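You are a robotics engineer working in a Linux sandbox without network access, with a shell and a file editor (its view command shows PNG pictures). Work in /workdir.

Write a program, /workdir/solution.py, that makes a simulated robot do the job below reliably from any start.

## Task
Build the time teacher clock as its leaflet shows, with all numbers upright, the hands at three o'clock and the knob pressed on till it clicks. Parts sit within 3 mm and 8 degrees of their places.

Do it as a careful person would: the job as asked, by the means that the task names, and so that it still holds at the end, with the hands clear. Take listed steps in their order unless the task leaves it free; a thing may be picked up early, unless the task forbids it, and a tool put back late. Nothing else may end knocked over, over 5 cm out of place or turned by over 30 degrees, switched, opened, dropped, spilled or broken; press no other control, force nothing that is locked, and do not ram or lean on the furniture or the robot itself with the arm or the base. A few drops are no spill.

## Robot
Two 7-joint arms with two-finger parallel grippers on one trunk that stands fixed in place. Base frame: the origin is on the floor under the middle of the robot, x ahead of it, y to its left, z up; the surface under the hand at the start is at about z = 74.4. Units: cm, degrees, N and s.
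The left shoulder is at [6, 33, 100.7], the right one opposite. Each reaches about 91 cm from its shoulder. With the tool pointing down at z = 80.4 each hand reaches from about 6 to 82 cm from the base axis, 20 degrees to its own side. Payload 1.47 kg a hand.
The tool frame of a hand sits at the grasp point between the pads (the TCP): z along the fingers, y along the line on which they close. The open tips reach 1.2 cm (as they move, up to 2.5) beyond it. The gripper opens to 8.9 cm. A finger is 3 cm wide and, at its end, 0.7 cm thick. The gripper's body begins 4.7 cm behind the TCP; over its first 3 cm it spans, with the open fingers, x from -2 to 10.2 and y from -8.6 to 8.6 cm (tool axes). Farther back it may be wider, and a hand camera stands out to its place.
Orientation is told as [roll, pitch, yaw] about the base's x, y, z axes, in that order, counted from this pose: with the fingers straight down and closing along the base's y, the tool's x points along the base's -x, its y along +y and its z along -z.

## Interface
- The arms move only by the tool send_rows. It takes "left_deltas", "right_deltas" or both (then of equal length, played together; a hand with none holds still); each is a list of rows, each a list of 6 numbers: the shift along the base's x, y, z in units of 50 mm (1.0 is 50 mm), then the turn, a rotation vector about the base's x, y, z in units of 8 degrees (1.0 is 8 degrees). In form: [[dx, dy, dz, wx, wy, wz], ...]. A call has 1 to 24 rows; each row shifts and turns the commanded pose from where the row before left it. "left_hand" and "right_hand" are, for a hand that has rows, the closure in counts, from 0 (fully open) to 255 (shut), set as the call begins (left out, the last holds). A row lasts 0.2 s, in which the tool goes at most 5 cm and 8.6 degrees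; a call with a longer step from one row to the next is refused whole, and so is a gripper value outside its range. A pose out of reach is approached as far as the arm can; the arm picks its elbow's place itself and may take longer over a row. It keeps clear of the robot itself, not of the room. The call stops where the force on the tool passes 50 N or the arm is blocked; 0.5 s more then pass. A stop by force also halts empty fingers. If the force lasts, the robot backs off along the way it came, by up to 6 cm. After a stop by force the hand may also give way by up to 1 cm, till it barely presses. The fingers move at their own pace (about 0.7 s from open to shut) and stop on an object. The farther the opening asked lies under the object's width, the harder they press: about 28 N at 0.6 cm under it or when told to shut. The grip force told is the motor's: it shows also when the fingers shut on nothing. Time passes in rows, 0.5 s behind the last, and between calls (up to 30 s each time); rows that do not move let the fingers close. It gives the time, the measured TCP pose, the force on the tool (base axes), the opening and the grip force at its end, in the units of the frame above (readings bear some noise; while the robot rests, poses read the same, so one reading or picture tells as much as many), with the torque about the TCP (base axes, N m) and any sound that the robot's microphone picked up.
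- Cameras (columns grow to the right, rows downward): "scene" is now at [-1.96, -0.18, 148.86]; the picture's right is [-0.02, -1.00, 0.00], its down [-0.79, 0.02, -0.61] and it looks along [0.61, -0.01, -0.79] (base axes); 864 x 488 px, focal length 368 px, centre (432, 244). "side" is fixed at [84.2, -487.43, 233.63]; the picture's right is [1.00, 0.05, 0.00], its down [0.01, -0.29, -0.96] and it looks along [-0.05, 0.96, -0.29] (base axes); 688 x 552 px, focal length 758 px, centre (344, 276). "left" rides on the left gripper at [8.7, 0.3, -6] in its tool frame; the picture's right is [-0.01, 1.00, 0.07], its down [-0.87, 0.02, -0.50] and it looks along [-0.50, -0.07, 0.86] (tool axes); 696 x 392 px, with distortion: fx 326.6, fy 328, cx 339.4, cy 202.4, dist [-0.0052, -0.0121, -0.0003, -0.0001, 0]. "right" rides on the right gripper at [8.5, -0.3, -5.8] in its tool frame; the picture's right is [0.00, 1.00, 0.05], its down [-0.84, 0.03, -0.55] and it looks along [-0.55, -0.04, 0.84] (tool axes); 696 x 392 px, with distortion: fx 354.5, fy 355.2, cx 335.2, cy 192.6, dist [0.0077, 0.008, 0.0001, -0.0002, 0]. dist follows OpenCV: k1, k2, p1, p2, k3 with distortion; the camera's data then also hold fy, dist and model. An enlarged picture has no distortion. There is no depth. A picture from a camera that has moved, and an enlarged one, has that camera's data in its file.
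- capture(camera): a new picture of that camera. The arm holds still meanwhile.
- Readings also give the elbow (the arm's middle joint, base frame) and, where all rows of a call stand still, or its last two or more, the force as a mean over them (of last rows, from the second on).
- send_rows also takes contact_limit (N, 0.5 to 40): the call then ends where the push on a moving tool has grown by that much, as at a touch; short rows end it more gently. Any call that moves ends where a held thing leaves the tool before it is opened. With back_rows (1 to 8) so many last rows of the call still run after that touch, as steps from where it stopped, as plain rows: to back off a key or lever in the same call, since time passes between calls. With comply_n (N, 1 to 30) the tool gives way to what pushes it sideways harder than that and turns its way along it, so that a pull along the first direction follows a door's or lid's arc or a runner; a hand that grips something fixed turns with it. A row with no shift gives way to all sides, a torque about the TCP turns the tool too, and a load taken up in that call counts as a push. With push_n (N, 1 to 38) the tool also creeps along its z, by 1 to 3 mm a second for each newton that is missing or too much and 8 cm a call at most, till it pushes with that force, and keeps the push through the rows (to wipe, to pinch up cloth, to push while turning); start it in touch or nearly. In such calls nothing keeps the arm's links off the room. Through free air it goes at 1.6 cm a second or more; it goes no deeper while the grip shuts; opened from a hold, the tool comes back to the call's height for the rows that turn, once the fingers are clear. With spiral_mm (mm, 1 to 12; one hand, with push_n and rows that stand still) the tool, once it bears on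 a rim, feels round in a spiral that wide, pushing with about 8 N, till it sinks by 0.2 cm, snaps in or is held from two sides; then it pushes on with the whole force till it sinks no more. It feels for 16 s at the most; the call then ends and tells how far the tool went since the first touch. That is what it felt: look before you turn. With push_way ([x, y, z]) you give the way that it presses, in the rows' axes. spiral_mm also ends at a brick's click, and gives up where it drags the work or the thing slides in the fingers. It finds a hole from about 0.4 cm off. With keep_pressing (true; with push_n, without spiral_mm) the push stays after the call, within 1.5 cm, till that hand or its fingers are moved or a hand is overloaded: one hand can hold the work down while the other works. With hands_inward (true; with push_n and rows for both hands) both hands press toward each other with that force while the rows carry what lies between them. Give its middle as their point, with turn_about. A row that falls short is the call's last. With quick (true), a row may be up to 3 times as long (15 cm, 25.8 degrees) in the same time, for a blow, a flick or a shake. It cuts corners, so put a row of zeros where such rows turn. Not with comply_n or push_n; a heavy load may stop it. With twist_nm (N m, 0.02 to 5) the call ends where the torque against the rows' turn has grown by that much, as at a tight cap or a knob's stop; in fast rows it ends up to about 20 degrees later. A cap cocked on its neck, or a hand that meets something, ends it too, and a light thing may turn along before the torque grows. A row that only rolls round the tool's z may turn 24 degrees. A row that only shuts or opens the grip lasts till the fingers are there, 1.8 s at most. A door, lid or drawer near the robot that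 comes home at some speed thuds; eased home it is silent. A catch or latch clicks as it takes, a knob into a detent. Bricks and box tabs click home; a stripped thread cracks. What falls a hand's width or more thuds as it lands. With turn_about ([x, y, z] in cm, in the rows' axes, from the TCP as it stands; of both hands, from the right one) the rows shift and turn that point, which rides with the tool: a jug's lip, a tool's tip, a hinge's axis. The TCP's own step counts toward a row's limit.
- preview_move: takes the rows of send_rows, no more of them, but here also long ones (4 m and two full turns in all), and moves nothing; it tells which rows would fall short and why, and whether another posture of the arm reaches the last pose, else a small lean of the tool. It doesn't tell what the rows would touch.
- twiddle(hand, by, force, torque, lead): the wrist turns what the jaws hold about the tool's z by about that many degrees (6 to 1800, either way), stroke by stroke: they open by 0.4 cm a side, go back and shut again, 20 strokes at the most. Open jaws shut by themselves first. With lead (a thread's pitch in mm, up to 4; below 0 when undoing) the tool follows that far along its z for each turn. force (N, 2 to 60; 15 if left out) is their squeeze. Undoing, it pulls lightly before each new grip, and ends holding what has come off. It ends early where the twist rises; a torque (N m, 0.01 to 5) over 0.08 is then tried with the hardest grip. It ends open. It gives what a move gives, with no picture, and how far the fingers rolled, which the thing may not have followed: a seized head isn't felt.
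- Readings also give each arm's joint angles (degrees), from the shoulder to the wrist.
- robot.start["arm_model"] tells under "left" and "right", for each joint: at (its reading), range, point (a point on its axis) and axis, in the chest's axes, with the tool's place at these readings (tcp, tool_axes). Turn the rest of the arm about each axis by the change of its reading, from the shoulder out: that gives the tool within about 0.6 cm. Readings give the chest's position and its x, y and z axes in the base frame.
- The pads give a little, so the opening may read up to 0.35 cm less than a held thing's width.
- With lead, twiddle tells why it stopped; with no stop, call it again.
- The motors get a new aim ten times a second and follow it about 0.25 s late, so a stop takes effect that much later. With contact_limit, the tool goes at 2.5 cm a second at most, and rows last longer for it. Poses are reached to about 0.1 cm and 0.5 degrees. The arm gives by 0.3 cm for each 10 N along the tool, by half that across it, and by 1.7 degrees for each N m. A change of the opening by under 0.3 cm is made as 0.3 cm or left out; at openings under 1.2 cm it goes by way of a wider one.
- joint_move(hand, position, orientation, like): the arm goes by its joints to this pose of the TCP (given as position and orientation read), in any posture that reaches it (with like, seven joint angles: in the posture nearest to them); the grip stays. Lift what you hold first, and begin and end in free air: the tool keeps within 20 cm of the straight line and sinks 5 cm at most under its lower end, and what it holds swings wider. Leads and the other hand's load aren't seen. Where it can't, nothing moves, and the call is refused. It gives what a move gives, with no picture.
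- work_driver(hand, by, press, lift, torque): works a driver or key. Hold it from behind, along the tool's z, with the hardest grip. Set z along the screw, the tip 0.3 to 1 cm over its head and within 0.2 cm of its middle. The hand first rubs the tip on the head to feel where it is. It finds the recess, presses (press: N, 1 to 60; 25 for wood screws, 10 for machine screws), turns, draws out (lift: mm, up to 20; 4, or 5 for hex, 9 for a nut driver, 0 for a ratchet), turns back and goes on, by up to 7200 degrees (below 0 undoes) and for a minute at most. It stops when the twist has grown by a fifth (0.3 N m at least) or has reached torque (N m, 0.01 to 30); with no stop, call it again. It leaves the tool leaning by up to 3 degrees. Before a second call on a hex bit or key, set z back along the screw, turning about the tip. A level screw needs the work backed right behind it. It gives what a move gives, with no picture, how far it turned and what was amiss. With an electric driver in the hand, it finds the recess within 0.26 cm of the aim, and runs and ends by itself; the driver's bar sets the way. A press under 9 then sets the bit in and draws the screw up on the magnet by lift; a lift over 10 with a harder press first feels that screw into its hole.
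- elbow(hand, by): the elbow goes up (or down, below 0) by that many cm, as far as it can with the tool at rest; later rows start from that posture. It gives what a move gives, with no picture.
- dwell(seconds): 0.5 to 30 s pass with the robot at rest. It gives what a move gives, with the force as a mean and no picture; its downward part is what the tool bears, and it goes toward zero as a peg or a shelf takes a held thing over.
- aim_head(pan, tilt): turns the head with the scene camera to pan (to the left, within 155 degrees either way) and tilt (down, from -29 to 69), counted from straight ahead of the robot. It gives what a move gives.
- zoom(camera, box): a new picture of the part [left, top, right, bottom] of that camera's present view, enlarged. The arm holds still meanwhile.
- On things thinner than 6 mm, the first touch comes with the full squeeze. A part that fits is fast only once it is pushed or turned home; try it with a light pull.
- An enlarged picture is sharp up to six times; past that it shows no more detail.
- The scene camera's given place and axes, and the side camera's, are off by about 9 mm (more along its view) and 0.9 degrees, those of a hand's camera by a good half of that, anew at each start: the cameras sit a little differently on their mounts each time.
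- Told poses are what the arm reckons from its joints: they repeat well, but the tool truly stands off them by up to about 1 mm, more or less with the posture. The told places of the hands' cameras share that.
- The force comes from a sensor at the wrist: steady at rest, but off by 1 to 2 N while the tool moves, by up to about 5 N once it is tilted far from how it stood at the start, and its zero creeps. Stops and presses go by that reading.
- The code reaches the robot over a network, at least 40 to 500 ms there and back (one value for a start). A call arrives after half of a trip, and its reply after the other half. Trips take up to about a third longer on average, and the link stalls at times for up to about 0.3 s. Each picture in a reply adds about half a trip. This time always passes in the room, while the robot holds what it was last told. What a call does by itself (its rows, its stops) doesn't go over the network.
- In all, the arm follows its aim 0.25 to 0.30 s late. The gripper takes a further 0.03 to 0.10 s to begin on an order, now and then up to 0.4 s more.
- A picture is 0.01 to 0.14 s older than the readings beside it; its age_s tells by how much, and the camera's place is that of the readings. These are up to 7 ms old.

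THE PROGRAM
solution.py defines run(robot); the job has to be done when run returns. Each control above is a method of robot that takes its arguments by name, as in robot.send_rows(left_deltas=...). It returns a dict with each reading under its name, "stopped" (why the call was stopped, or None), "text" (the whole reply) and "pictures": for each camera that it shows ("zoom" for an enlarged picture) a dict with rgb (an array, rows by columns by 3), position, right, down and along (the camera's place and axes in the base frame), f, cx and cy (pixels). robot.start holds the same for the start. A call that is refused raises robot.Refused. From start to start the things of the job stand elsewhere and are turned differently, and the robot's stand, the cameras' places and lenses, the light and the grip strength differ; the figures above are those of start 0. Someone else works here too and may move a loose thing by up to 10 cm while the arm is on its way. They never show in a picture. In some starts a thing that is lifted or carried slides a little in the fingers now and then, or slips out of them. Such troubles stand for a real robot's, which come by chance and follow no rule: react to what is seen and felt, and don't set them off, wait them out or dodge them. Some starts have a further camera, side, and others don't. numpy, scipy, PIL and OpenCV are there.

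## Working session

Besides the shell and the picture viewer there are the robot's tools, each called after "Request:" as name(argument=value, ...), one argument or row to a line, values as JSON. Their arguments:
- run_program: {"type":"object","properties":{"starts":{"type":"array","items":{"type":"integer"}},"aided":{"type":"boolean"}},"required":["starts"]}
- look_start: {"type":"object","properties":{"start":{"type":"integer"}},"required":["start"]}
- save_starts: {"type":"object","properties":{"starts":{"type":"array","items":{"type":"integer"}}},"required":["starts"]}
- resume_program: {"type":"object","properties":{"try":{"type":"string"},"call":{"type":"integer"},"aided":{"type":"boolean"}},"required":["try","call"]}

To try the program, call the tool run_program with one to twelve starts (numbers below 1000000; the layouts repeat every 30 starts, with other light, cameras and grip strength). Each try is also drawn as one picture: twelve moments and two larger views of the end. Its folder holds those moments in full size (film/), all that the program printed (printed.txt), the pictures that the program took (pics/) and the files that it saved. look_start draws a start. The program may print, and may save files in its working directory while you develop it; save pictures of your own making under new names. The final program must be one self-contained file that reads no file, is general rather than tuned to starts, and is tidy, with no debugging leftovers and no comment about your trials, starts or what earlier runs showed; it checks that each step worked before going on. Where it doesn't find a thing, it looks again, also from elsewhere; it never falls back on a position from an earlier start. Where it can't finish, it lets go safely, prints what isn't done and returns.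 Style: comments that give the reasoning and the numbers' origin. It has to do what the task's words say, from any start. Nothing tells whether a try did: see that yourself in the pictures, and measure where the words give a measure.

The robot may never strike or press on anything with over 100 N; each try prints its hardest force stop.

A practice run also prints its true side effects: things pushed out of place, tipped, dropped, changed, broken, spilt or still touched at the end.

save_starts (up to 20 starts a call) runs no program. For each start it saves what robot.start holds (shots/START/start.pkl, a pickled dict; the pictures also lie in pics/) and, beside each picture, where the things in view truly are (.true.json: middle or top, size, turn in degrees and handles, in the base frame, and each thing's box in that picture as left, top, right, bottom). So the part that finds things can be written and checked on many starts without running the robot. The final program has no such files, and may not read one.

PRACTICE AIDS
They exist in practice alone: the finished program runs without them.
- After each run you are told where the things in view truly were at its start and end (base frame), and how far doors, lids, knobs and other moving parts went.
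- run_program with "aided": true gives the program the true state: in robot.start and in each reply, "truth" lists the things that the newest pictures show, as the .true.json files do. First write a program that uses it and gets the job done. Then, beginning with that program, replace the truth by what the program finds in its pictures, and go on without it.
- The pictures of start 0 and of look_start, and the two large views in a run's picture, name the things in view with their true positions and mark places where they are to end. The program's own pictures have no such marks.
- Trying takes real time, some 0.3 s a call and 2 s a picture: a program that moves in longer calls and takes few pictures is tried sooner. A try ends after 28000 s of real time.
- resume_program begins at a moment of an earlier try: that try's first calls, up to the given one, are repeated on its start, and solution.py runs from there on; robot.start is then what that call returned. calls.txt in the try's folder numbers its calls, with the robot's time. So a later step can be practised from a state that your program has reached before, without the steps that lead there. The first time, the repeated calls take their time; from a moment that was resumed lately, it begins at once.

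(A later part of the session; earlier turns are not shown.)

```bash
cd /workdir; cat src/50_robot.py src/90_main.py
```

```text
# --------------------------------------------------------------------------
# The robot
# --------------------------------------------------------------------------

class Link:
    """Makes the robot's calls; keeps its newest readings and the sounds that it has heard."""

    def __init__(self, robot):
        self.robot, self.readings, self.sounds = robot, dict(robot.start), ""

    def call(self, control, **arguments):
        try:
            reply = getattr(self.robot, control)(**arguments)
        except self.robot.Refused as refusal:
            raise Trouble(f"{control} was refused: {refusal}") from None
        self.readings.update(reply)
        self.sounds += str(reply.get("heard", ""))
        return reply

    def zoom(self, camera, corners):
        reply = self.call("zoom", camera=camera, box=[int(c) for c in corners])
        return View.of(reply["pictures"]["zoom"])


class Head:
    """The scene camera, with the corrections that have been found for its place and colour."""

    def __init__(self, link):
        self.link, self.mount, self.gains = link, np.eye(4), np.ones(3, np.float32)

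    def glance(self):
        view = View.of(self.link.call("capture", camera="scene")["pictures"]["scene"])
        return View(view.rgb * self.gains, view.focal, view.centre, view.camera @ self.mount)

    def study(self, wide, points):
        """The part of a glance that holds these points, enlarged till numerals can be read."""
        times, tile = 5, wide.size // 5
        pixels = wide.project(points)
        low = np.clip(pixels.min(0), 0, wide.size - tile).astype(int)
        high = np.clip(pixels.max(0), low + tile, wide.size).astype(int)
        rgb = cv2.resize(wide.rgb[low[1]:high[1], low[0]:high[0]], None, fx=times, fy=times)
        large = View(rgb.copy(), wide.focal * times, (wide.centre - low + 0.5) * times - 0.5,
                     wide.camera)
        counts = np.ceil((high - low - tile) / (tile - 2)).astype(int) + 1
        for corner in itertools.product(*map(np.linspace, low, high - tile, counts)):
            piece = self.link.zoom("scene", [*corner, *(corner + tile)])
            scale = large.focal / piece.focal
            warp = np.c_[scale * np.eye(2), large.centre - scale * piece.centre]
            layers = np.dstack([piece.rgb * self.gains, np.ones(piece.size[::-1], np.float32)])
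            layers = cv2.warpAffine(layers, warp, large.size)
            covered = layers[..., 3] > 0.999
            # Each piece has its own exposure.
            colours = layers[covered, :3]
            large.rgb[covered] = colours * rgb[covered].mean() / colours.mean()
        return large


def tool_pose(position, facing, lean=0):
    """Fingers down and the camera toward `facing`. A lean swings them that way and lifts it."""
    return pose(position, (0, 0, facing)) @ pose(turn=(0, -lean, 0)) @ pose(turn=(180, 0, 0))


def facing_of(tool):
    return bearing(tool[:, 1]) + 90


def lean_of(tool):
    return np.degrees(np.arctan2(tool[2, 0], -tool[2, 2]))


FULL_GAP, PAD_WIDTH = 8.9, 3.0
# From the arm model: the links, and the wrist's place behind and beside the TCP.
UPPER_ARM, FOREARM, WRIST_BEHIND, WRIST_BESIDE = 29.77, 35.12, 24.7, 7.6
UPPER_KINK, LOWER_KINK = 10.2, 12.8     # between each link's own axis and the line of its ends


def tip_length(gap):
    """How far the fingertips reach beyond the TCP, as felt on the table top."""
    return np.interp(gap, (0, 2.3, 3.3, 4.4, 6.1, 8.9), (2.46, 2.52, 2.49, 2.39, 2.1, 1.25))


def finger_points(gap):
    """Points on both pads and on the narrower bars behind them, in the tool's frame."""
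    pad = itertools.product(np.linspace(-1.5, 1.5, 9), (0, 0.7), (0, -1, -2.5))
    bar = itertools.product(np.linspace(-0.75, 0.75, 5), [1.35], (-1, -2.5, -4))
    finger = np.array([*pad, *bar]) + (0, gap / 2, tip_length(gap))
    return np.vstack([finger, finger * (1, -1, 1)])


# Balls (x, y, z, radius) that hold the knuckles, the gripper's body and its camera.
GRIPPER = np.array([(0, 5, -5, 2.6), (0, -5, -5, 2.6), (0, 0, -8, 4), (0, 0, -12, 6),
                    (0, 0, -18, 5.5), (0, 0, -25, 5.5), (9.4, 0, -7.3, 2.8)])
CAMERA_POINTS = GRIPPER[-1, :3] + GRIPPER[-1, 3] * unit(np.array(list(np.ndindex(3, 3, 3))) - 1)


class Arm:
    """One arm with its jaws and its camera."""

    def __init__(self, link, side):
        self.link, self.side = link, side
        self.model = {key: np.array(value) for key, value in link.readings["arm_model"][side].items()}
        self.chest = np.array(link.readings["chest position"])
        self.shoulder = self.chest + self.model["point"][0]
        self.handedness = np.sign(self.model["axis"][0, 2])
        self.mount, self.gains = np.eye(4), np.ones(3, np.float32)
        self.rise = 0.0         # by how much this arm reckons all heights too high
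        self.aim = self.tool    # the commanded pose, from which the next row goes on
        view = View.of(link.readings["pictures"][side])
        self.lens = view.seen_from(inverse(self.tool) @ view.camera)    # in the tool's frame
        # High and in front of its shoulder it hides nothing, and its elbow stays over the robot.
        inward = -np.sign(self.shoulder[1])
        self.rest = tool_pose(self.shoulder + (30, 2 * inward, 21), 140 * inward)
        self.parked = self.pushed = False

    def reading(self, name):
        return self.link.readings[f"{self.side}_{name}"]

    @property
    def tool(self):
        T = pose(self.reading("position"))
        T[:3, :3] = Rotation.from_euler("xyz", self.reading("orientation"), degrees=True).as_matrix()
        return raised(T, -self.rise) @ pose(turn=(0, 180, 0))

    @property
    def gap(self):
        return self.reading("finger_gap")

    @property
    def joints(self):
        return np.array(self.reading("joint angles"))

    def look(self):
        self.link.call("dwell", seconds=0.5)    # a picture is older than the pose told with it
        view = self.link.zoom(self.side, (0, 0, *self.lens.size))    # whole, but undistorted
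        camera = raised(view.camera, -self.rise) @ self.mount
        return View(view.rgb * self.gains, view.focal, view.centre, camera)

    def sees(self, tool, points, load):
        """Which points the camera would show past the fingers and what they hold."""
        near = np.vstack([finger_points(self.gap), load])
        shadow = planes_of(np.vstack([near, near + 9 * (near - self.lens.eye)]))
        points = apply(inverse(tool), points)
        return self.lens.shows(points, 20) & (distance(shadow, points) > 0.8)

    def links(self, tool):
        """The wrist and the raised elbow for a pose of the tool."""
        flange = apply(tool, (0, 0, -WRIST_BEHIND))
        out, along = flange - self.shoulder, tool[:3, 2]
        wrist = flange - WRIST_BESIDE * unit(out - out @ along * along)
        span, toward = norm(wrist - self.shoulder), unit(wrist - self.shoulder)
        ahead = np.clip((span ** 2 + UPPER_ARM ** 2 - FOREARM ** 2) / (2 * span), -UPPER_ARM, UPPER_ARM)
        upward = unit((0, 0, 1) - toward[2] * toward)
        return wrist, self.shoulder + ahead * toward + np.sqrt(UPPER_ARM ** 2 - ahead ** 2) * upward

    def roll(self, tool):
        """The last joint's angle, near enough: 0 with the camera away from the shoulder."""
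        return wrap(facing_of(tool) - bearing(self.links(tool)[0] - self.shoulder))

    def strain(self, tool):
        """0 for an easy pose, more near the arm's limits and infinite beyond them."""
        wrist, elbow = self.links(tool)
        span = norm(wrist - self.shoulder)
        spare, roll = UPPER_ARM + FOREARM - span, abs(self.roll(tool))
        # A straight wrist cannot bend sideways without rolling over.
        across, forearm = heading(bearing(wrist - self.shoulder) + 90), unit(wrist - elbow)
        bend = bearing(np.array([forearm, np.cross(across, forearm)]) @ tool[:3, 2]) - LOWER_KINK
        sideways = np.degrees(np.arcsin(abs(across @ tool[:3, 2])))
        if spare < 0.7 or span < 19 or roll > 163 or sideways > 12 + 2 * max(bend, 0):
            return np.inf
        return (max(0, 2.5 - spare) / 3 + max(0, 28 - span) / 8 + max(0, roll - 150) / 20
                + max(0, 15 - bend) / 30)

    def chain(self, joints):
        """The tool's pose at these joint angles, and a point and the axis of each joint."""
        model, T, lines = self.model, pose(self.chest), []
        for point, axis, turn in zip(model["point"], model["axis"], joints - model["at"]):
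            lines.append((apply(T, point), T[:3, :3] @ axis))
            T = T @ pose(point, turn * axis) @ pose(-point)
        end = pose(model["tcp"])
        end[:3, :3] = model["tool_axes"].T
        return T @ end, *np.array(lines).transpose(1, 0, 2)

    def posture(self, tool):
        """The joint angles for a pose, with the elbow upright and so well away from the wall."""
        wrist, elbow = self.links(tool)
        out = unit((wrist - self.shoulder) * (1, 1, 0))
        upper, lower, fingers = (bearing((v[2], v @ out)) for v in
                                 (elbow - self.shoulder, wrist - elbow, -tool[:3, 2]))
        upper, lower = upper - UPPER_KINK, lower + LOWER_KINK
        joints = np.array([self.handedness * bearing(out), upper, 0, lower - upper, 0,
                           fingers + 180 - lower, -self.handedness * self.roll(tool)])
        ease = np.array([1, 1, 0.03, 1, 1, 1, 1])      # the third joint swings the elbow
        for _ in range(40):
            at, points, axes = self.chain(joints)
            error = change(at, tool)
            if norm(error) < 0.02:
                break
            slopes = np.c_[np.radians(np.cross(axes, at[:3, 3] - points)), axes].T
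            step = ease * (slopes.T @ np.linalg.solve(slopes * ease @ slopes.T + 1e-4 * np.eye(6), error))
            joints = np.clip(joints + step / max(1, norm(step) / 15), *(self.model["range"] + (3, -3)).T)
        return joints

    def jump(self, tool):
        """Goes by the joints. Long ways are made so, since rows let the elbow wander."""
        angles = Rotation.from_matrix((tool @ pose(turn=(0, 180, 0)))[:3, :3]).as_euler("xyz", True)
        reply = self.link.call("joint_move", hand=self.side, orientation=angles.tolist(),
                               position=raised(tool, self.rise)[:3, 3].tolist(),
                               like=self.posture(tool).tolist())
        self.aim = self.tool
        if reply["stopped"]:
            raise Trouble(f"the {self.side} arm was {reply['stopped']}")

    def send(self, marks, **options):
        """One call, with a row to each of these poses."""
        rows = np.array([change(a, b) for a, b in zip([self.aim] + marks, marks)]) / (5, 5, 5, 8, 8, 8)
        reply = self.link.call("send_rows", **{f"{self.side}_deltas": rows.tolist()}, **options)
        self.aim = self.tool if reply["stopped"] or "push_n" in options else marks[-1]
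        return reply

    def approach(self, goal, step=4.0, **options):
        """Goes straight toward a pose by at most `step` cm a row. Returns the last reply."""
        marks = between(self.aim, goal, step)
        for first in range(0, len(marks), 24):
            reply = self.send(marks[first:first + 24], **options)
            if reply["stopped"]:
                break
        return reply

    def move(self, goal, step=4.0, **options):
        """Like approach, for a way that has to be free."""
        self.check_arrival(self.approach(goal, step, **options), 0.5)

    def check_arrival(self, reply, tolerance):
        shift, turn = apart(self.tool, self.aim)
        if reply["stopped"] or shift > tolerance or turn > 5 * tolerance:
            self.aim = self.tool
            raise Trouble(f"the {self.side} arm was {reply['stopped'] or 'at the end of its reach'}")

    def glide(self, path):
        """Goes through these poses at about 6 cm a second, too slowly to fling what it holds."""
        marks = [self.aim]
        for T in path:
            if T is path[-1] or (apart(marks[-1], T) > (0.9, 4)).any():
                marks += between(marks[-1], T, 1.5)
        for first in range(1, len(marks), 8):
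            self.check_arrival(self.send(marks[first:first + 8]), 1.0)
            if abs(self.joints - self.posture(self.aim))[2] > 5:    # the elbow has wandered
                self.jump(self.aim)

    def press(self, force, offsets, **options):
        """Pushes straight down with this force while the tool goes through these offsets."""
        marks = [pose(offset) @ self.aim for offset in offsets]
        self.send(marks, push_n=float(np.clip(force, 1, 38)), push_way=[0, 0, -1], **options)
        self.pushed = True

    def lift_to(self, z):
        """Goes straight up."""
        if self.pushed:     # the commanded pose lies deeper than the tool, till that comes free
            self.approach(raised(self.aim, max(4.0, z - self.aim[2, 3])), 2.5)
            self.aim, self.pushed = self.tool, False
        if z - self.aim[2, 3] > 0.3:
            self.move(raised(self.aim, z - self.aim[2, 3]), 2.5)

    def grips(self):
        return self.gap > 0.3 and self.reading("finger_force") > 5

    def jaws(self, gap):
        closure = int(round(255 * np.clip(1 - gap / FULL_GAP, 0, 1)))
        self.send([self.aim], **{f"{self.side}_hand": closure})


def run(robot):
    builder = Builder(robot)
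    try:
        builder.build()
        print("The clock is built: all parts are seen in their places and the knob has clicked.")
    except SETBACKS as trouble:
        fitted = builder.table.fitted if builder.table else {}
        left = [part.name for part in PARTS if part not in fitted]
        print(f"Not finished: {trouble}. Not in place: {', '.join(left) or 'nothing'}. "
              f"The knob has {'' if builder.clicked() else 'not '}clicked.")
        try:
            builder.clear_away()
        except SETBACKS as hindrance:
            print(f"The arms are not clear: {hindrance}.")
```

```bash
cd /workdir; sed -n 1,420p src/70_job.py
```

```text
# --------------------------------------------------------------------------
# The job
# --------------------------------------------------------------------------

class Builder:
    def __init__(self, robot):
        self.link = Link(robot)
        self.head = Head(self.link)
        self.arms = [Arm(self.link, side) for side in ("left", "right")]
        self.table = None
        self.last_trouble = np.zeros(3)     # where a hand was when its work broke off

    # ---- Looking ----

    def first_look(self, attempt):
        """Finds the face and the room, and brings all three cameras to agree on them."""
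        self.link.call("aim_head", pan=(0, -8, 8)[attempt % 3], tilt=(50, 54)[attempt % 2])
        self.head.mount = np.eye(4)
        wide = self.head.glance()
        middle = wooden_disc(wide, 74.4 + FACE_THICKNESS)    # the top's height, give or take 1 cm
        close = self.head.study(wide, middle + at_height(regular(12, FACE_RADIUS + 2), 0))
        rough = face_by_pockets(close, pose(middle), np.arange(0, 360, 1.5), {}, 2.5)
        ticks = face_by_ticks(close, rough, (3, 3, 3, 1, 1, 10))
        if ticks is None:
            raise Trouble("the clock face's ticks are not in sight")
        self.head.gains *= white_balance(wide, ticks.pose)
        # The face lies level, so a tilt that it seems to have is the camera's.
        face = levelled(ticks.pose)
        self.settle_head(wide, ticks.pose, face)
        faces = []
        for arm in self.arms:
            self.calibrate(arm)
            self.park(arm)
            faces.append(self.table.face)
        level = np.mean([face[2, 3] for face in faces])
        for arm, face in zip(self.arms, faces):
            arm.rise += face[2, 3] - level
        self.settle_head(wide, ticks.pose, raised(face, level - face[2, 3]))

    def settle_head(self, wide, seen, face):
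        """Corrects the scene camera's place so that it sees the face where that is."""
        camera = face @ inverse(seen) @ wide.camera
        self.head.mount = inverse(wide.camera) @ camera
        self.table = Table(Room(wide.seen_from(camera), face), face)

    def viewpoints(self, arm, point, away, count, all_round=False):
        """Poses from which the hand camera sees a point from `away` cm.

        They differ as much as can be in how the hand is turned, or else in the camera's place.
        """
        outward, choice = bearing(point - arm.shoulder), []
        for roll, lean in itertools.product(range(-150, 151, 30), (-5, 15, 35, 55)):
            turned = tool_pose((0, 0, 0), outward + roll, lean)
            aim = apply(turned @ arm.lens.camera, (0, 0, away))
            # The point is seen off the picture's middle, which tells a turn from a shift.
            for offset in (3 * heading(outward + 2 * roll + 6 * lean), -5 * heading(outward)):
                tool = pose(point + offset - aim) @ turned
                if (arm.strain(tool) < 0.7 and self.table.room_to_spare(arm, tool) > 3.5
                        and (lean < 50 or norm(point - arm.shoulder) > 76)):
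                    choice.append(tool)
                    break

        def unlike(a, b):
            if all_round:
                return norm(apply(a - b, arm.lens.eye))
            return norm([wrap(facing_of(a) - facing_of(b)), 3 * (lean_of(a) - lean_of(b))])

        chosen = choice[:1]
        while len(chosen) < min(count, len(choice)):
            chosen.append(max(choice, key=lambda tool: min(unlike(tool, T) for T in chosen)))
        return sorted(chosen, key=lambda T: abs(arm.roll(T) - arm.roll(arm.tool)))

    def calibrate(self, arm):
        """Finds how the camera sits on the hand from very different views of the ticks."""
        shots, face = [], self.table.face
        for tool in self.viewpoints(arm, face[:3, 3], 24, 6):
            self.travel(arm, tool)
            view = arm.look()
            for height in (0, 0.8, -0.8, 1.6, -1.6, 2.4, -2.4):
                rough = face_by_pockets(view, raised(face, height), np.arange(-4.5, 5, 1.5), {}, 4)
                ticks = face_by_ticks(view, rough, (3, 3, 3, 1, 1, 10))
                if ticks is not None and len(ticks.points) > 30:
                    break
            trace(" cal", round(arm.roll(tool)), round(lean_of(tool)), height, ticks and len(ticks.points))  #DBG
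            if ticks is not None:
                shots.append((view, ticks))
                face = levelled(ticks.pose)
        if len(shots) < 4:
            raise Trouble(f"the {arm.side} camera does not make out the face")

        def misfit(x):
            mount, T = pose(x[:3], x[3:6]), face @ pose(x[6:9], (0, 0, x[9]))
            errors = [view.seen_from(view.camera @ mount).project(apply(T, ticks.points)) - ticks.pixels
                      for view, ticks in shots]
            return np.r_[np.vstack(errors).ravel(), 2 * x[:6]]

        fit = least_squares(misfit, np.zeros(10))
        trace(" calibrated", arm.side, fit.x.round(3), fit.fun.std().round(2))  #DBG
        if fit.fun.std() > 1.5:     # pixels; about 0.3 unless the face was moved meanwhile
            raise Trouble("the views of the face disagree")
        arm.mount = arm.mount @ pose(fit.x[:3], fit.x[3:6])
        arm.gains *= np.median([white_balance(view, ticks.pose) for view, ticks in shots], axis=0)
        self.table.face = face @ pose(fit.x[6:9], (0, 0, fit.x[9]))
        trace(" face", self.table.face[:3, 3].round(3), round(yaw_of(self.table.face), 2))  #DBG

    def follow_face(self, view):
        """Brings the face's pose up to date; False if it has gone far from where it was."""
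        table, slack = self.table, (1, 1, 0.1, 0.02, 0.02, 5)
        ticks = face_by_ticks(view, table.face, slack)
        if ticks is None:   # the ticks repeat every 30 degrees, so they only follow small turns
            rough = face_by_pockets(view, table.face, np.arange(-9, 10, 1.5), table.fitted, 2)
            ticks = face_by_ticks(view, rough, slack)
        if ticks is not None:
            trace("  face", len(ticks.points), change(table.face, ticks.pose).round(2)[[0, 1, 2, 5]])  #DBG
            table.face = levelled(ticks.pose)
        return ticks is not None

    def study_face(self):
        """Finds the face with the scene camera, wherever it is now, and returns the close view."""
        table, wide = self.table, self.head.glance()
        around = at_height(regular(12, FACE_RADIUS + 2), 0)
        view = self.head.study(wide, table.face[:3, 3] + around)
        if not self.follow_face(view):
            middle = wooden_disc(wide, table.face[2, 3])
            view = self.head.study(wide, middle + around)
            table.face = face_by_pockets(view, pose(middle), np.arange(0, 360, 1.5), table.fitted, 3)
            if not self.follow_face(view):
                raise Trouble("the clock face's ticks are not in sight")
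            # Blocks hide their pockets, but their numerals tell the hours apart even better.
            table.face = max((table.face @ spin(30 * hour) for hour in range(12)), key=lambda T: sum(
                match([view], part.visible, T @ part.home).score for part in table.fitted))
        return view

    def note(self, part, T, tolerance=0.25):
        """Books a part that was seen at T as fitted or as loose."""
        table = self.table
        table.forget(part)
        off = inverse(table.face @ part.home) @ T
        # Shift, height, tilt and turn. The pin centres what is on it, and what misses the pin
        # lies 1.6 cm off. Till the knob is pressed it stands high, and a blade may droop.
        limits = {"block": (tolerance, tolerance, 6, 6), "hand": (0.5, 0.5, 15, 181),
                  "knob": (0.4, 1.0, 10, 181)}[part.kind]
        seated = (np.abs([norm(off[:2, 3]), off[2, 3], tilt_of(off), yaw_of(off)]) < limits).all()
        if seated:
            table.fitted[part] = part.home @ spin(yaw_of(off) * (part.kind == "hand"))
        else:
            table.loose[part] = levelled(T) if tilt_of(T) < 6 else T

    def confirm(self, part, views, tolerance=0.25):
        """Whether these views show the part in its seat; if so, it is booked as fitted."""
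        table, slack = self.table, LYING if len(views) == 1 else TUMBLED
        home = table.face @ part.home
        seen = match(views, part.visible, home, slack)
        if part.kind == "hand" and seen.score < SURE:
            seen = max(match(views, part.visible, home @ spin(turn), slack)
                       for turn in range(0, 360, 8))
        trace("  confirm", part.name, round(seen.score, 2), change(home, seen.pose).round(2)[[0, 1, 5]])  #DBG
        keep("home", part, views[-1], seen.pose)  #DBG
        table.forget(part)
        if seen.score > 0.5:
            self.note(part, seen.pose, tolerance)
        table.loose.pop(part, None)
        return part in table.fitted

    def examine(self, part, point, radius, guess=None):
        """Looks from all sides for a part that may lie in any way; True if it is found."""
        table = self.table
        table.forget(part)
        arm, tools = max(((arm, self.viewpoints(arm, point, 21, 4, True)) for arm in self.arms),
                         key=lambda way: 100 * len(way[1]) - norm(point - way[0].shoulder))
        if not tools:
            return False
        views = []
        for tool in tools:
            self.travel(arm, tool)
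            arm.jaws(6)
            views.append(arm.look())
            keep("exam", part, views[-1], pose(point))  #DBG
        if any(self.follow_face(view) for view in views) and self.confirm(part, views):
            return True
        best = Sighting(None, 0.0) if guess is None else right_way_up(views, part, guess)
        ground, heights = np.r_[point[:2], table.room.z], np.arange(0.5, CARRY_HEIGHT, 0.3)
        spots = patches(views, part, ground, radius, heights, table.unclaimed(part))
        for middle in sorted(spots, key=lambda spot: norm(spot - point) > 2.5)[:4]:
            seen = any_way_up(views, part, middle)
            if not table.taken(part, seen.pose):
                best = max(best, seen)
            if best.score > SURE:
                break
        trace("  examine", part.name, point.round(1), round(best.score, 2), best.pose is not None and (best.pose[:3, 3].round(2), round(tilt_of(best.pose)), round(yaw_of(best.pose))))  #DBG
        if best.score < 0.25:
            return False
        middle = apply(best.pose, part.middle)
        if guess is None and norm(middle - point) > 2.5:    # it was at the rim of these views
            return self.examine(part, middle, 3, best.pose)
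        if best.score > (0.35 if part.kind == "block" and tilt_of(best.pose) > 60 else 0.5):
            self.note(part, best.pose)
            keep("found", part, views[-1], best.pose)  #DBG
        return part in table.places()

    def hunt(self, part, view):
        """Searches for a part that does not stand upright in the open."""
        table, room = self.table, self.table.room
        # The height that is tried lies between the table and the face: it may be on either.
        marks = patches([view], part, np.r_[room.top.mean(0), room.z], 70, [2], table.unclaimed(part))
        marks.sort(key=lambda middle: -any_way_up([view], part, middle).score)
        sweep = [spot for spot in level_grid((52, 0, room.z + 1), 54, 18).reshape(-1, 3)
                 if room.margin(spot) > 0]
        sweep.sort(key=lambda spot: norm(spot - self.last_trouble))
        any(self.examine(part, point, radius) for point, radius in
            [(mark, 3) for mark in marks[:2]] + [(spot, 11) for spot in sweep])

    def check_face(self):
        """Finds the face anew, and looks whether the fitted parts are still in their seats."""
        table = self.table
        view, seats = self.study_face(), dict(table.fitted)
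        doubted = [part for part in PARTS if part in seats and not self.confirm(part, [view], 0.35)]
        for part in doubted[::-1]:  # it may only be hidden, as a hand is behind the knob
            self.examine(part, apply(table.face @ part.home, part.middle), 4)
            # Nothing comes off the pin past a part above it, or once the knob has clicked.
            capped = self.clicked() or set(PARTS[PARTS.index(part):]) & set(table.fitted)
            if part.kind != "block" and part not in table.fitted and capped:
                self.note(part, table.face @ seats[part])

    def survey(self):
        """Finds every part that is not fitted anew."""
        table, room = self.table, self.table.room
        before, table.loose = table.loose, {}
        # Strong paints go first and are then ruled out for the others; the plain knob goes last.
        wanted = sorted((part for part in PARTS if part not in table.fitted),
                        key=lambda part: (part is KNOB, -norm(tint(part.paint))))
        if not wanted:
            return
        self.clear_away()
        view = self.head.study(self.head.glance(), at_height(room.top, room.z))
        for part in wanted:
            seen = find(view, part, np.r_[room.top.mean(0), room.z], 70, table.unclaimed(part, True))
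            trace(" survey", part.name, seen.pose[:3, 3].round(1), round(yaw_of(seen.pose)), round(seen.score, 2))  #DBG
            foot = view.on_level(view.project(seen.pose[:3, 3]), table.face[2, 3])
            if seen.score > SURE and norm(foot - table.face[:3, 3]) > FACE_RADIUS:
                table.loose[part] = levelled(seen.pose)
        for part in wanted:
            # A hand or the knob that has moved may have turned over, which only shows close by.
            if part.kind != "block" and part in table.loose and part in before:
                shift = norm(before[part][:3, 3] - table.loose[part][:3, 3])
                if shift > 0.8 or tilt_of(before[part]) > 1:
                    self.examine(part, apply(table.loose[part], part.middle), 3)
            if part not in table.places():
                self.hunt(part, view)

    def look_for(self, part, arm):
        """Brings a loose part's pose up to date from the hand that hovers over it."""
        expected, view = self.table.loose[part], arm.look()
        seen, upright = match([view], part, expected), tilt_of(expected) < 1
        for radius in (3, 13):
            if upright and seen.score < 0.8:
                seen = max(seen, find(view, part, expected[:3, 3], radius, self.table.unclaimed(part)))
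        if upright:
            seen = right_way_round(view, part, seen)
        trace("  look", round(seen.score, 2), change(expected, seen.pose).round(2)[[0, 1, 5]])  #DBG
        keep("pick", part, view, seen.pose)  #DBG
        unmoved = (apart(expected, seen.pose) < (0.6, 12)).all()    # two sightings back each other
        if seen.score < (0.2 if not upright else 0.45 if unmoved else SURE):
            raise Trouble(f"the {part.name} is not where it was")
        if upright and part.kind == "hand" and step_shade([view], seen.pose) < 0.06:
            self.table.loose[part] = seen.pose @ pose((0, 0, HUB_HEIGHT), (0, 180, 0))
            raise Trouble(f"the {part.name} lies upside down")
        if upright and part is KNOB:            # it is round
            seen.pose[:3, :3] = expected[:3, :3]
        self.table.loose[part] = seen.pose
        return seen.pose

    def in_jaws(self, hold, held, view):
        """The held part's pose in the tool's frame, as this view shows it."""
        tool, part = hold.arm.tool, hold.part
        # The jaws centre a part and square a block up; only a hand can turn, on its round hub.
        # One view can hardly tell a sinking from a shift or a pitch. Weight only makes a part
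        # sink, so the other two are only believed where they fit much better.
        turn, facing = 5 if part.kind == "hand" else 0.1, facing_of(tool)
        seen = max(match([view], part, raised(tool @ held, -sunk),
                         (0.01, 0.02, 0.3, 0.1, 0.1, turn), facing=facing) for sunk in (0, 0.4))
        pitched = match([view], part, seen.pose, (0.15, 0.02, 0.15, 0.1, 3, turn), facing=facing)
        if pitched.score > seen.score + 0.2:
            seen = pitched
        lv = spin(-facing_of(tool))  #DBG
        trace("  jaws", round(seen.score, 2), change(lv @ tool @ held, lv @ seen.pose).round(2))  #DBG
        keep("jaws", hold.part, view, seen.pose, tool=tool, held=held)  #DBG
        if max(seen, pitched).score < 0.22:     # the jaws' shade and the picture's rim cost much
            raise Trouble(f"the {part.name} has shifted in the jaws")
        return inverse(tool) @ seen.pose

    def look_at_face(self, arm, near, load):
        """Goes where the camera sees many ticks, close to the pose `near`; returns the view."""
        table, rated = self.table, []
        ticks = apply(table.face, at_height(regular(60, TICK_CIRCLE - 0.4), 0))
        least = min(2, table.room_to_spare(arm, near, load))
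        for shift in level_grid(0, 9, 3).reshape(-1, 3):
            tool = pose(shift) @ near
            if arm.strain(tool) < np.inf and table.room_to_spare(arm, tool, load) >= least:
                rated.append((arm.sees(tool, ticks, load).sum(), norm(shift), tool))
        # Some 24 ticks give the pose well. The second try goes for as many as can be had.
        for enough in (24, 60) if rated else ():
            self.travel(arm, max(rated, key=lambda way: min(way[0], enough) - way[1])[2], load)
            view = arm.look()
            trace("  lookout", change(near, arm.tool)[:2].round(), arm.sees(arm.tool, ticks, load).sum())  #DBG
            if self.follow_face(view):
                return view
        raise Trouble("the face is not where it was")

    # ---- Moving about ----

    def park(self, arm):
        if not arm.parked:
            if self.table is None:
                arm.jump(arm.rest)
            else:
                self.travel(arm, arm.rest)
            arm.parked = True

    def travel(self, arm, goal, load=np.empty((0, 3))):
        """Takes a hand that is already above the parts to another such pose."""
        if goal is not arm.rest:
            for other in self.arms:
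                if other is not arm:
                    self.park(other)
        path = self.table.route(arm, arm.joints, goal, load)
        if path is None:
            raise Trouble(f"the {arm.side} arm has no free way")
        arm.parked = False
        if len(load):
            return arm.glide(path)
        for tool in path:
            arm.jump(tool)

    def clear_away(self):
        """Sets down whatever is held, and takes both arms out of the work and out of the view."""
        for arm in self.arms:
            if not arm.parked and self.table is not None:
                self.last_trouble, ground = arm.tool[:3, 3], self.table.room.z
                if arm.grips():
                    if not arm.pushed:
                        arm.approach(raised(arm.aim, ground + 2 - arm.aim[2, 3]), 0.2, contact_limit=4)
                    arm.jaws(arm.gap + RELEASE_PLAY)
                arm.lift_to(ground + CARRY_HEIGHT + 3)
            self.park(arm)

    # ---- Handling the parts ----

    def pick(self, hold):
        """Lifts the part and returns its pose in the tool's frame; None if it has been moved."""
        table, arm, part = self.table, hold.arm, hold.part
        expected = table.loose[part]
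        self.travel(arm, table.above(hold, expected))
        arm.jaws(hold.width + PICK_PLAY)
        T = self.look_for(part, arm)
        shift, turn = apart(expected, T)
        if shift > 1 or turn > 15 or table.effort(hold, T, PICK_PLAY) == np.inf:
            return None
        tool = T @ hold.grip
        arm.move(raised(tool, 3.5))
        if part.kind == "hand" and hold.exact:  # a hub is so low that the ground is found by touch
            arm.move(raised(tool, 0.5), contact_limit=5)
            arm.approach(raised(tool, -1), 0.1, contact_limit=3)
            trace("  touch", round(arm.tool[2, 3] - tool[2, 3], 2))  #DBG
            arm.move(raised(arm.aim, 0.25))
        else:
            arm.move(tool, contact_limit=5)
        arm.jaws(hold.width - 0.8)              # 0.6 cm under its width gives the full force
        if not hold.exact and arm.gap < hold.width - 0.3:
            arm.jaws(hold.width - 1.8)          # it has turned a narrower side to the jaws
        trace("  grip", arm.gap, round(hold.width, 2), arm.reading("finger_force"))  #DBG
        if not hold.firm():
            arm.jaws(max(arm.gap + RELEASE_PLAY, hold.width + PICK_PLAY))
            arm.lift_to(table.above(hold, T)[2, 3])
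            self.look_for(part, arm)
            return None
        held = pose(apply(inverse(arm.tool), tool[:3, 3]) * (1, 0, 1)) @ inverse(hold.grip)
        arm.lift_to(table.carried(tool, apply(held, part.corners))[2, 3])
        return held

    def set_down(self, hold, held, spot):
        """Lowers the held part onto a spot till it touches, and lets go."""
        table, arm, tool = self.table, hold.arm, spot @ inverse(held)
        load = apply(held, hold.part.corners)
        self.travel(arm, table.carried(tool, load), load)
        arm.move(raised(tool, 1), contact_limit=5)
        arm.approach(raised(tool, -0.8), 0.1, contact_limit=3)
        arm.jaws(hold.width + (RELEASE_PLAY if hold.exact else PICK_PLAY))
        arm.lift_to(table.above(hold, spot)[2, 3])
        table.loose[hold.part] = spot
        if not hold.exact:
            self.examine(hold.part, np.r_[apply(spot, hold.part.middle)[:2], table.room.z + 1], 8)

    def feel_in(self, hold, tool, entry):
        """Lowers the held part from over its seat's entry; returns how far it has gone in."""
        arm = hold.arm
        arm.move(raised(tool, entry + 0.5), contact_limit=6)
        idle = arm.reading("force")[2]
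        arm.approach(raised(tool, -0.3), 0.12, contact_limit=6)
        trace("  sunk", change(tool, arm.tool).round(2), idle)  #DBG
        # What catches on the chamfer slips in when rubbed round. The push is light, since a part
        # creeps up the pads from about 8 N on.
        for radius in (0.12, 0.28):
            if arm.tool[2, 3] - tool[2, 3] > 0.2 + radius and hold.firm():
                arm.press(idle + 5, [(0, 0, 0), *at_height(regular(8, radius), 0), (0, 0, 0)])
                trace("  rubbed", change(tool, arm.tool).round(2), arm.reading("force"))  #DBG
        if not hold.firm():
            raise Trouble(f"the {hold.part.name} has slipped")
        return tool[2, 3] + entry - arm.tool[2, 3]

    def insert(self, hold, held, seat):
        """Puts the held part into its pocket or onto the pin, lets go and checks it."""
        table, arm, part = self.table, hold.arm, hold.part
        entry = (0 if part.kind == "block" else PIN_HEIGHT) - seat[2, 3]
        for _ in range(3):
            above = table.above(hold, table.face @ seat)
            view = self.look_at_face(arm, above, apply(held, part.corners))
            held = self.in_jaws(hold, held, view)
            tool = table.face @ seat @ inverse(held)
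            if norm(change(arm.aim, tool)[:2]) > 0.4:
```

```bash
cd /workdir; sed -n 420,600p src/70_job.py
```

```text
            if norm(change(arm.aim, tool)[:2]) > 0.4:
                arm.move(raised(tool, above[2, 3] - tool[2, 3]))
            depth = self.feel_in(hold, tool, entry)
            if depth > (0.25 if part.kind == "block" else 0.5):     # past the chamfers
                break
            arm.lift_to(above[2, 3])
        else:
            raise Trouble(f"the {part.name} does not go in")
        arm.jaws(hold.width + RELEASE_PLAY)
        arm.lift_to(above[2, 3] + 1)
        view = arm.look()
        self.follow_face(view)
        # A part that was let go above its seat may have cocked, which one view can miss.
        if depth < entry - 0.3 or not self.confirm(part, [view]):
            self.examine(part, apply(table.face @ part.home, part.middle), 6)

    def fit(self, part):
        """Brings a part home, by way of other places if need be."""
        table = self.table
        if part not in table.loose:
            raise Lost(f"the {part.name} is nowhere to be seen")
        for _ in range(8):
            if part not in table.loose:
                break
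            if part.kind == "hand" and abs(table.loose[part][2, 0]) > 0.95 and self.topple(part):
                continue
            move = table.plan(part, self.arms)
            hold = move.hold
            trace("  plan", hold.arm.side, "lean", round(lean_of(table.loose[hold.part] @ hold.grip)), "cost", round(move.cost, 2), "" if move.spot is None else move.spot[:2, 3].round(), "" if hold.exact else ("RESCUE", hold.part.name, round(tilt_of(move.spot))))  #DBG
            held = self.pick(hold)
            try:
                if held is not None and move.seat is None:
                    self.set_down(hold, held, move.spot)
                elif held is not None:
                    self.insert(hold, held, move.seat)
            except SETBACKS:
                if hold.arm.grips():    # the place that it came from is known to be free
                    hold.arm.lift_to(table.above(hold, table.loose[hold.part])[2, 3])
                    self.set_down(hold, held, table.loose[hold.part])
                raise
        if part not in table.fitted:
            raise Trouble(f"the {part.name} has not come to its place")

    def guide(self, holds, way, play):
        """Leads a part through these poses between jaws with this much play, if there is room."""
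        table, opening = self.table, max(play, PICK_PLAY)
        move = min(Move(hold.cost + max(table.effort(hold, T, opening) for T in way), hold)
                   for hold in holds)
        if move.cost == np.inf:
            return False
        hold, arm = move.hold, move.hold.arm
        self.travel(arm, table.above(hold, way[0]))
        arm.jaws(hold.width + opening)
        arm.move(way[0] @ hold.grip, contact_limit=5)
        arm.jaws(hold.width + play)
        arm.send([T @ hold.grip for T in way[1:]], contact_limit=8)
        arm.jaws(hold.width + opening)
        arm.lift_to(table.above(hold, way[-1])[2, 3] + 4)
        return True

    def topple(self, part):
        """Pushes a hand that stands on its edge over onto its underside, at the hub's top."""
        T = self.table.loose[part]
        top, way = apply(T, part.middle) + (0, 0, HUB_RADIUS - 0.5), bearing(-T[:, 2])
        holds = [Hold(arm, part, HUB_HEIGHT, inverse(T) @ pinching(top, way + side, lean, 4),
                      abs(lean) / 25) for arm in self.arms for side in (90, -90) for lean in LEANS]
        pushed = self.guide(holds, [pose(by * heading(way)) @ T for by in (0, 1.6, 3.2)], 3)
        if pushed:
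            self.examine(part, top + 1.7 * heading(way) - (0, 0, HUB_RADIUS), 6)
        return pushed

    def set_hand(self, part):
        """Swings a hand that sits turned on the pin to its hour."""
        home, turn = self.table.face @ part.home, yaw_of(inverse(part.home) @ self.table.fitted[part])
        arc = [home @ spin(angle) for angle in np.linspace(turn, 0, 2 + int(abs(turn) / 8))]
        if not self.guide(holds_of(part, self.arms, [part.by_the_blade]), arc, 0.1):
            raise Trouble(f"the fingers cannot swing the {part.name}")

    def set_hands(self):
        """Sees to it that the hands on the pin are well within the 8 degrees allowed."""
        table = self.table

        def astray(part):
            return part in table.fitted and abs(yaw_of(inverse(part.home) @ table.fitted[part])) > 4

        for part in HANDS * 4:      # one may drag the other along
            if astray(part):        # seen from one side only, a droop looks like a turn
                self.examine(part, apply(table.face @ part.home, part.middle), 3)
            if astray(part):
                trace("  SWING", part.name)  #DBG
                self.set_hand(part)
                self.clear_away()
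                self.check_face()
        if any(map(astray, HANDS)):
            raise Trouble("the hands do not stay at three o'clock")

    def clicked(self):
        return "snap" in self.link.sounds or "click" in self.link.sounds

    def press_knob(self):
        """Presses the knob with the shut fingertips, harder and harder till it clicks."""
        table = self.table
        top = apply(table.face @ KNOB.home, (0, 0, KNOB_HEIGHT))
        ways = [(arm, pinching(top, facing, lean, 0)) for arm in self.arms
                for facing in range(0, 360, 30) for lean in (0, 5, 10, 20)]
        arm, tool = min(ways, key=lambda way: (
            way[0].strain(raised(way[1], 3)) + lean_of(way[1]) / 5 + 0.3 * way[0].parked
            + max(0, 3 - table.room_to_spare(*way)) + norm(change(way[0].tool, way[1])) / 900))
        self.travel(arm, raised(tool, 3))
        arm.jaws(0)
        if not arm.approach(raised(tool, -0.6), 0.15, contact_limit=4)["stopped"]:
            raise Trouble("the knob is not on the pin")
        trace("  knob", change(tool, arm.tool).round(2))  #DBG
        # The arm springs sideways as it pushes; giving way keeps that load off the pin.
        for force in (12, 20, 28, 34, 38, 38):
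            if not self.clicked():
                arm.press(force, np.zeros((5, 3)), comply_n=4)
                trace("  press", force, change(tool, arm.tool).round(2), arm.reading("force"), self.link.sounds)  #DBG
        arm.lift_to(tool[2, 3] + 4)
        if not self.clicked():
            raise Trouble("the knob has not clicked")

    # ---- The leaflet's steps ----

    def next_step(self):
        """Does the first thing that is not done; False if there is none."""
        self.set_hands()
        missing = [part for part in PARTS if part not in self.table.fitted]
        if missing:
            trace(missing[0].name)  #DBG
            if missing[0] is KNOB and KNOB in self.table.loose:
                self.link.sounds = ""
            self.fit(missing[0])
        elif not self.clicked():
            self.press_knob()
        else:
            return False
        return True

    def build(self):
        """Works until a fresh look finds nothing left to do. After a trouble it looks anew."""
        setbacks, calibrated = collections.Counter(), False
        while True:
            try:
                self.clear_away()
                if not calibrated:
                    self.first_look(sum(setbacks.values()))
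                    calibrated = True
                self.check_face()
                self.survey()
                if not self.next_step():
                    return self.clear_away()
                self.table.shake = 0.0
                while self.next_step():
                    pass
                trouble = Trouble("the parts do not stay in their places")
            except SETBACKS as caught:
                trouble = caught
                trace("TROUBLE", trouble, "" if isinstance(trouble, Trouble) else traceback.format_exc())  #DBG
            stage = len(self.table.fitted) if calibrated else -1
            setbacks[stage] += 3 if isinstance(trouble, Lost) else 1    # a search is thorough
            if setbacks[stage] > 6:
                raise trouble
            if calibrated:
                self.table.shake = 0.7 * (setbacks[stage] - 1)
```

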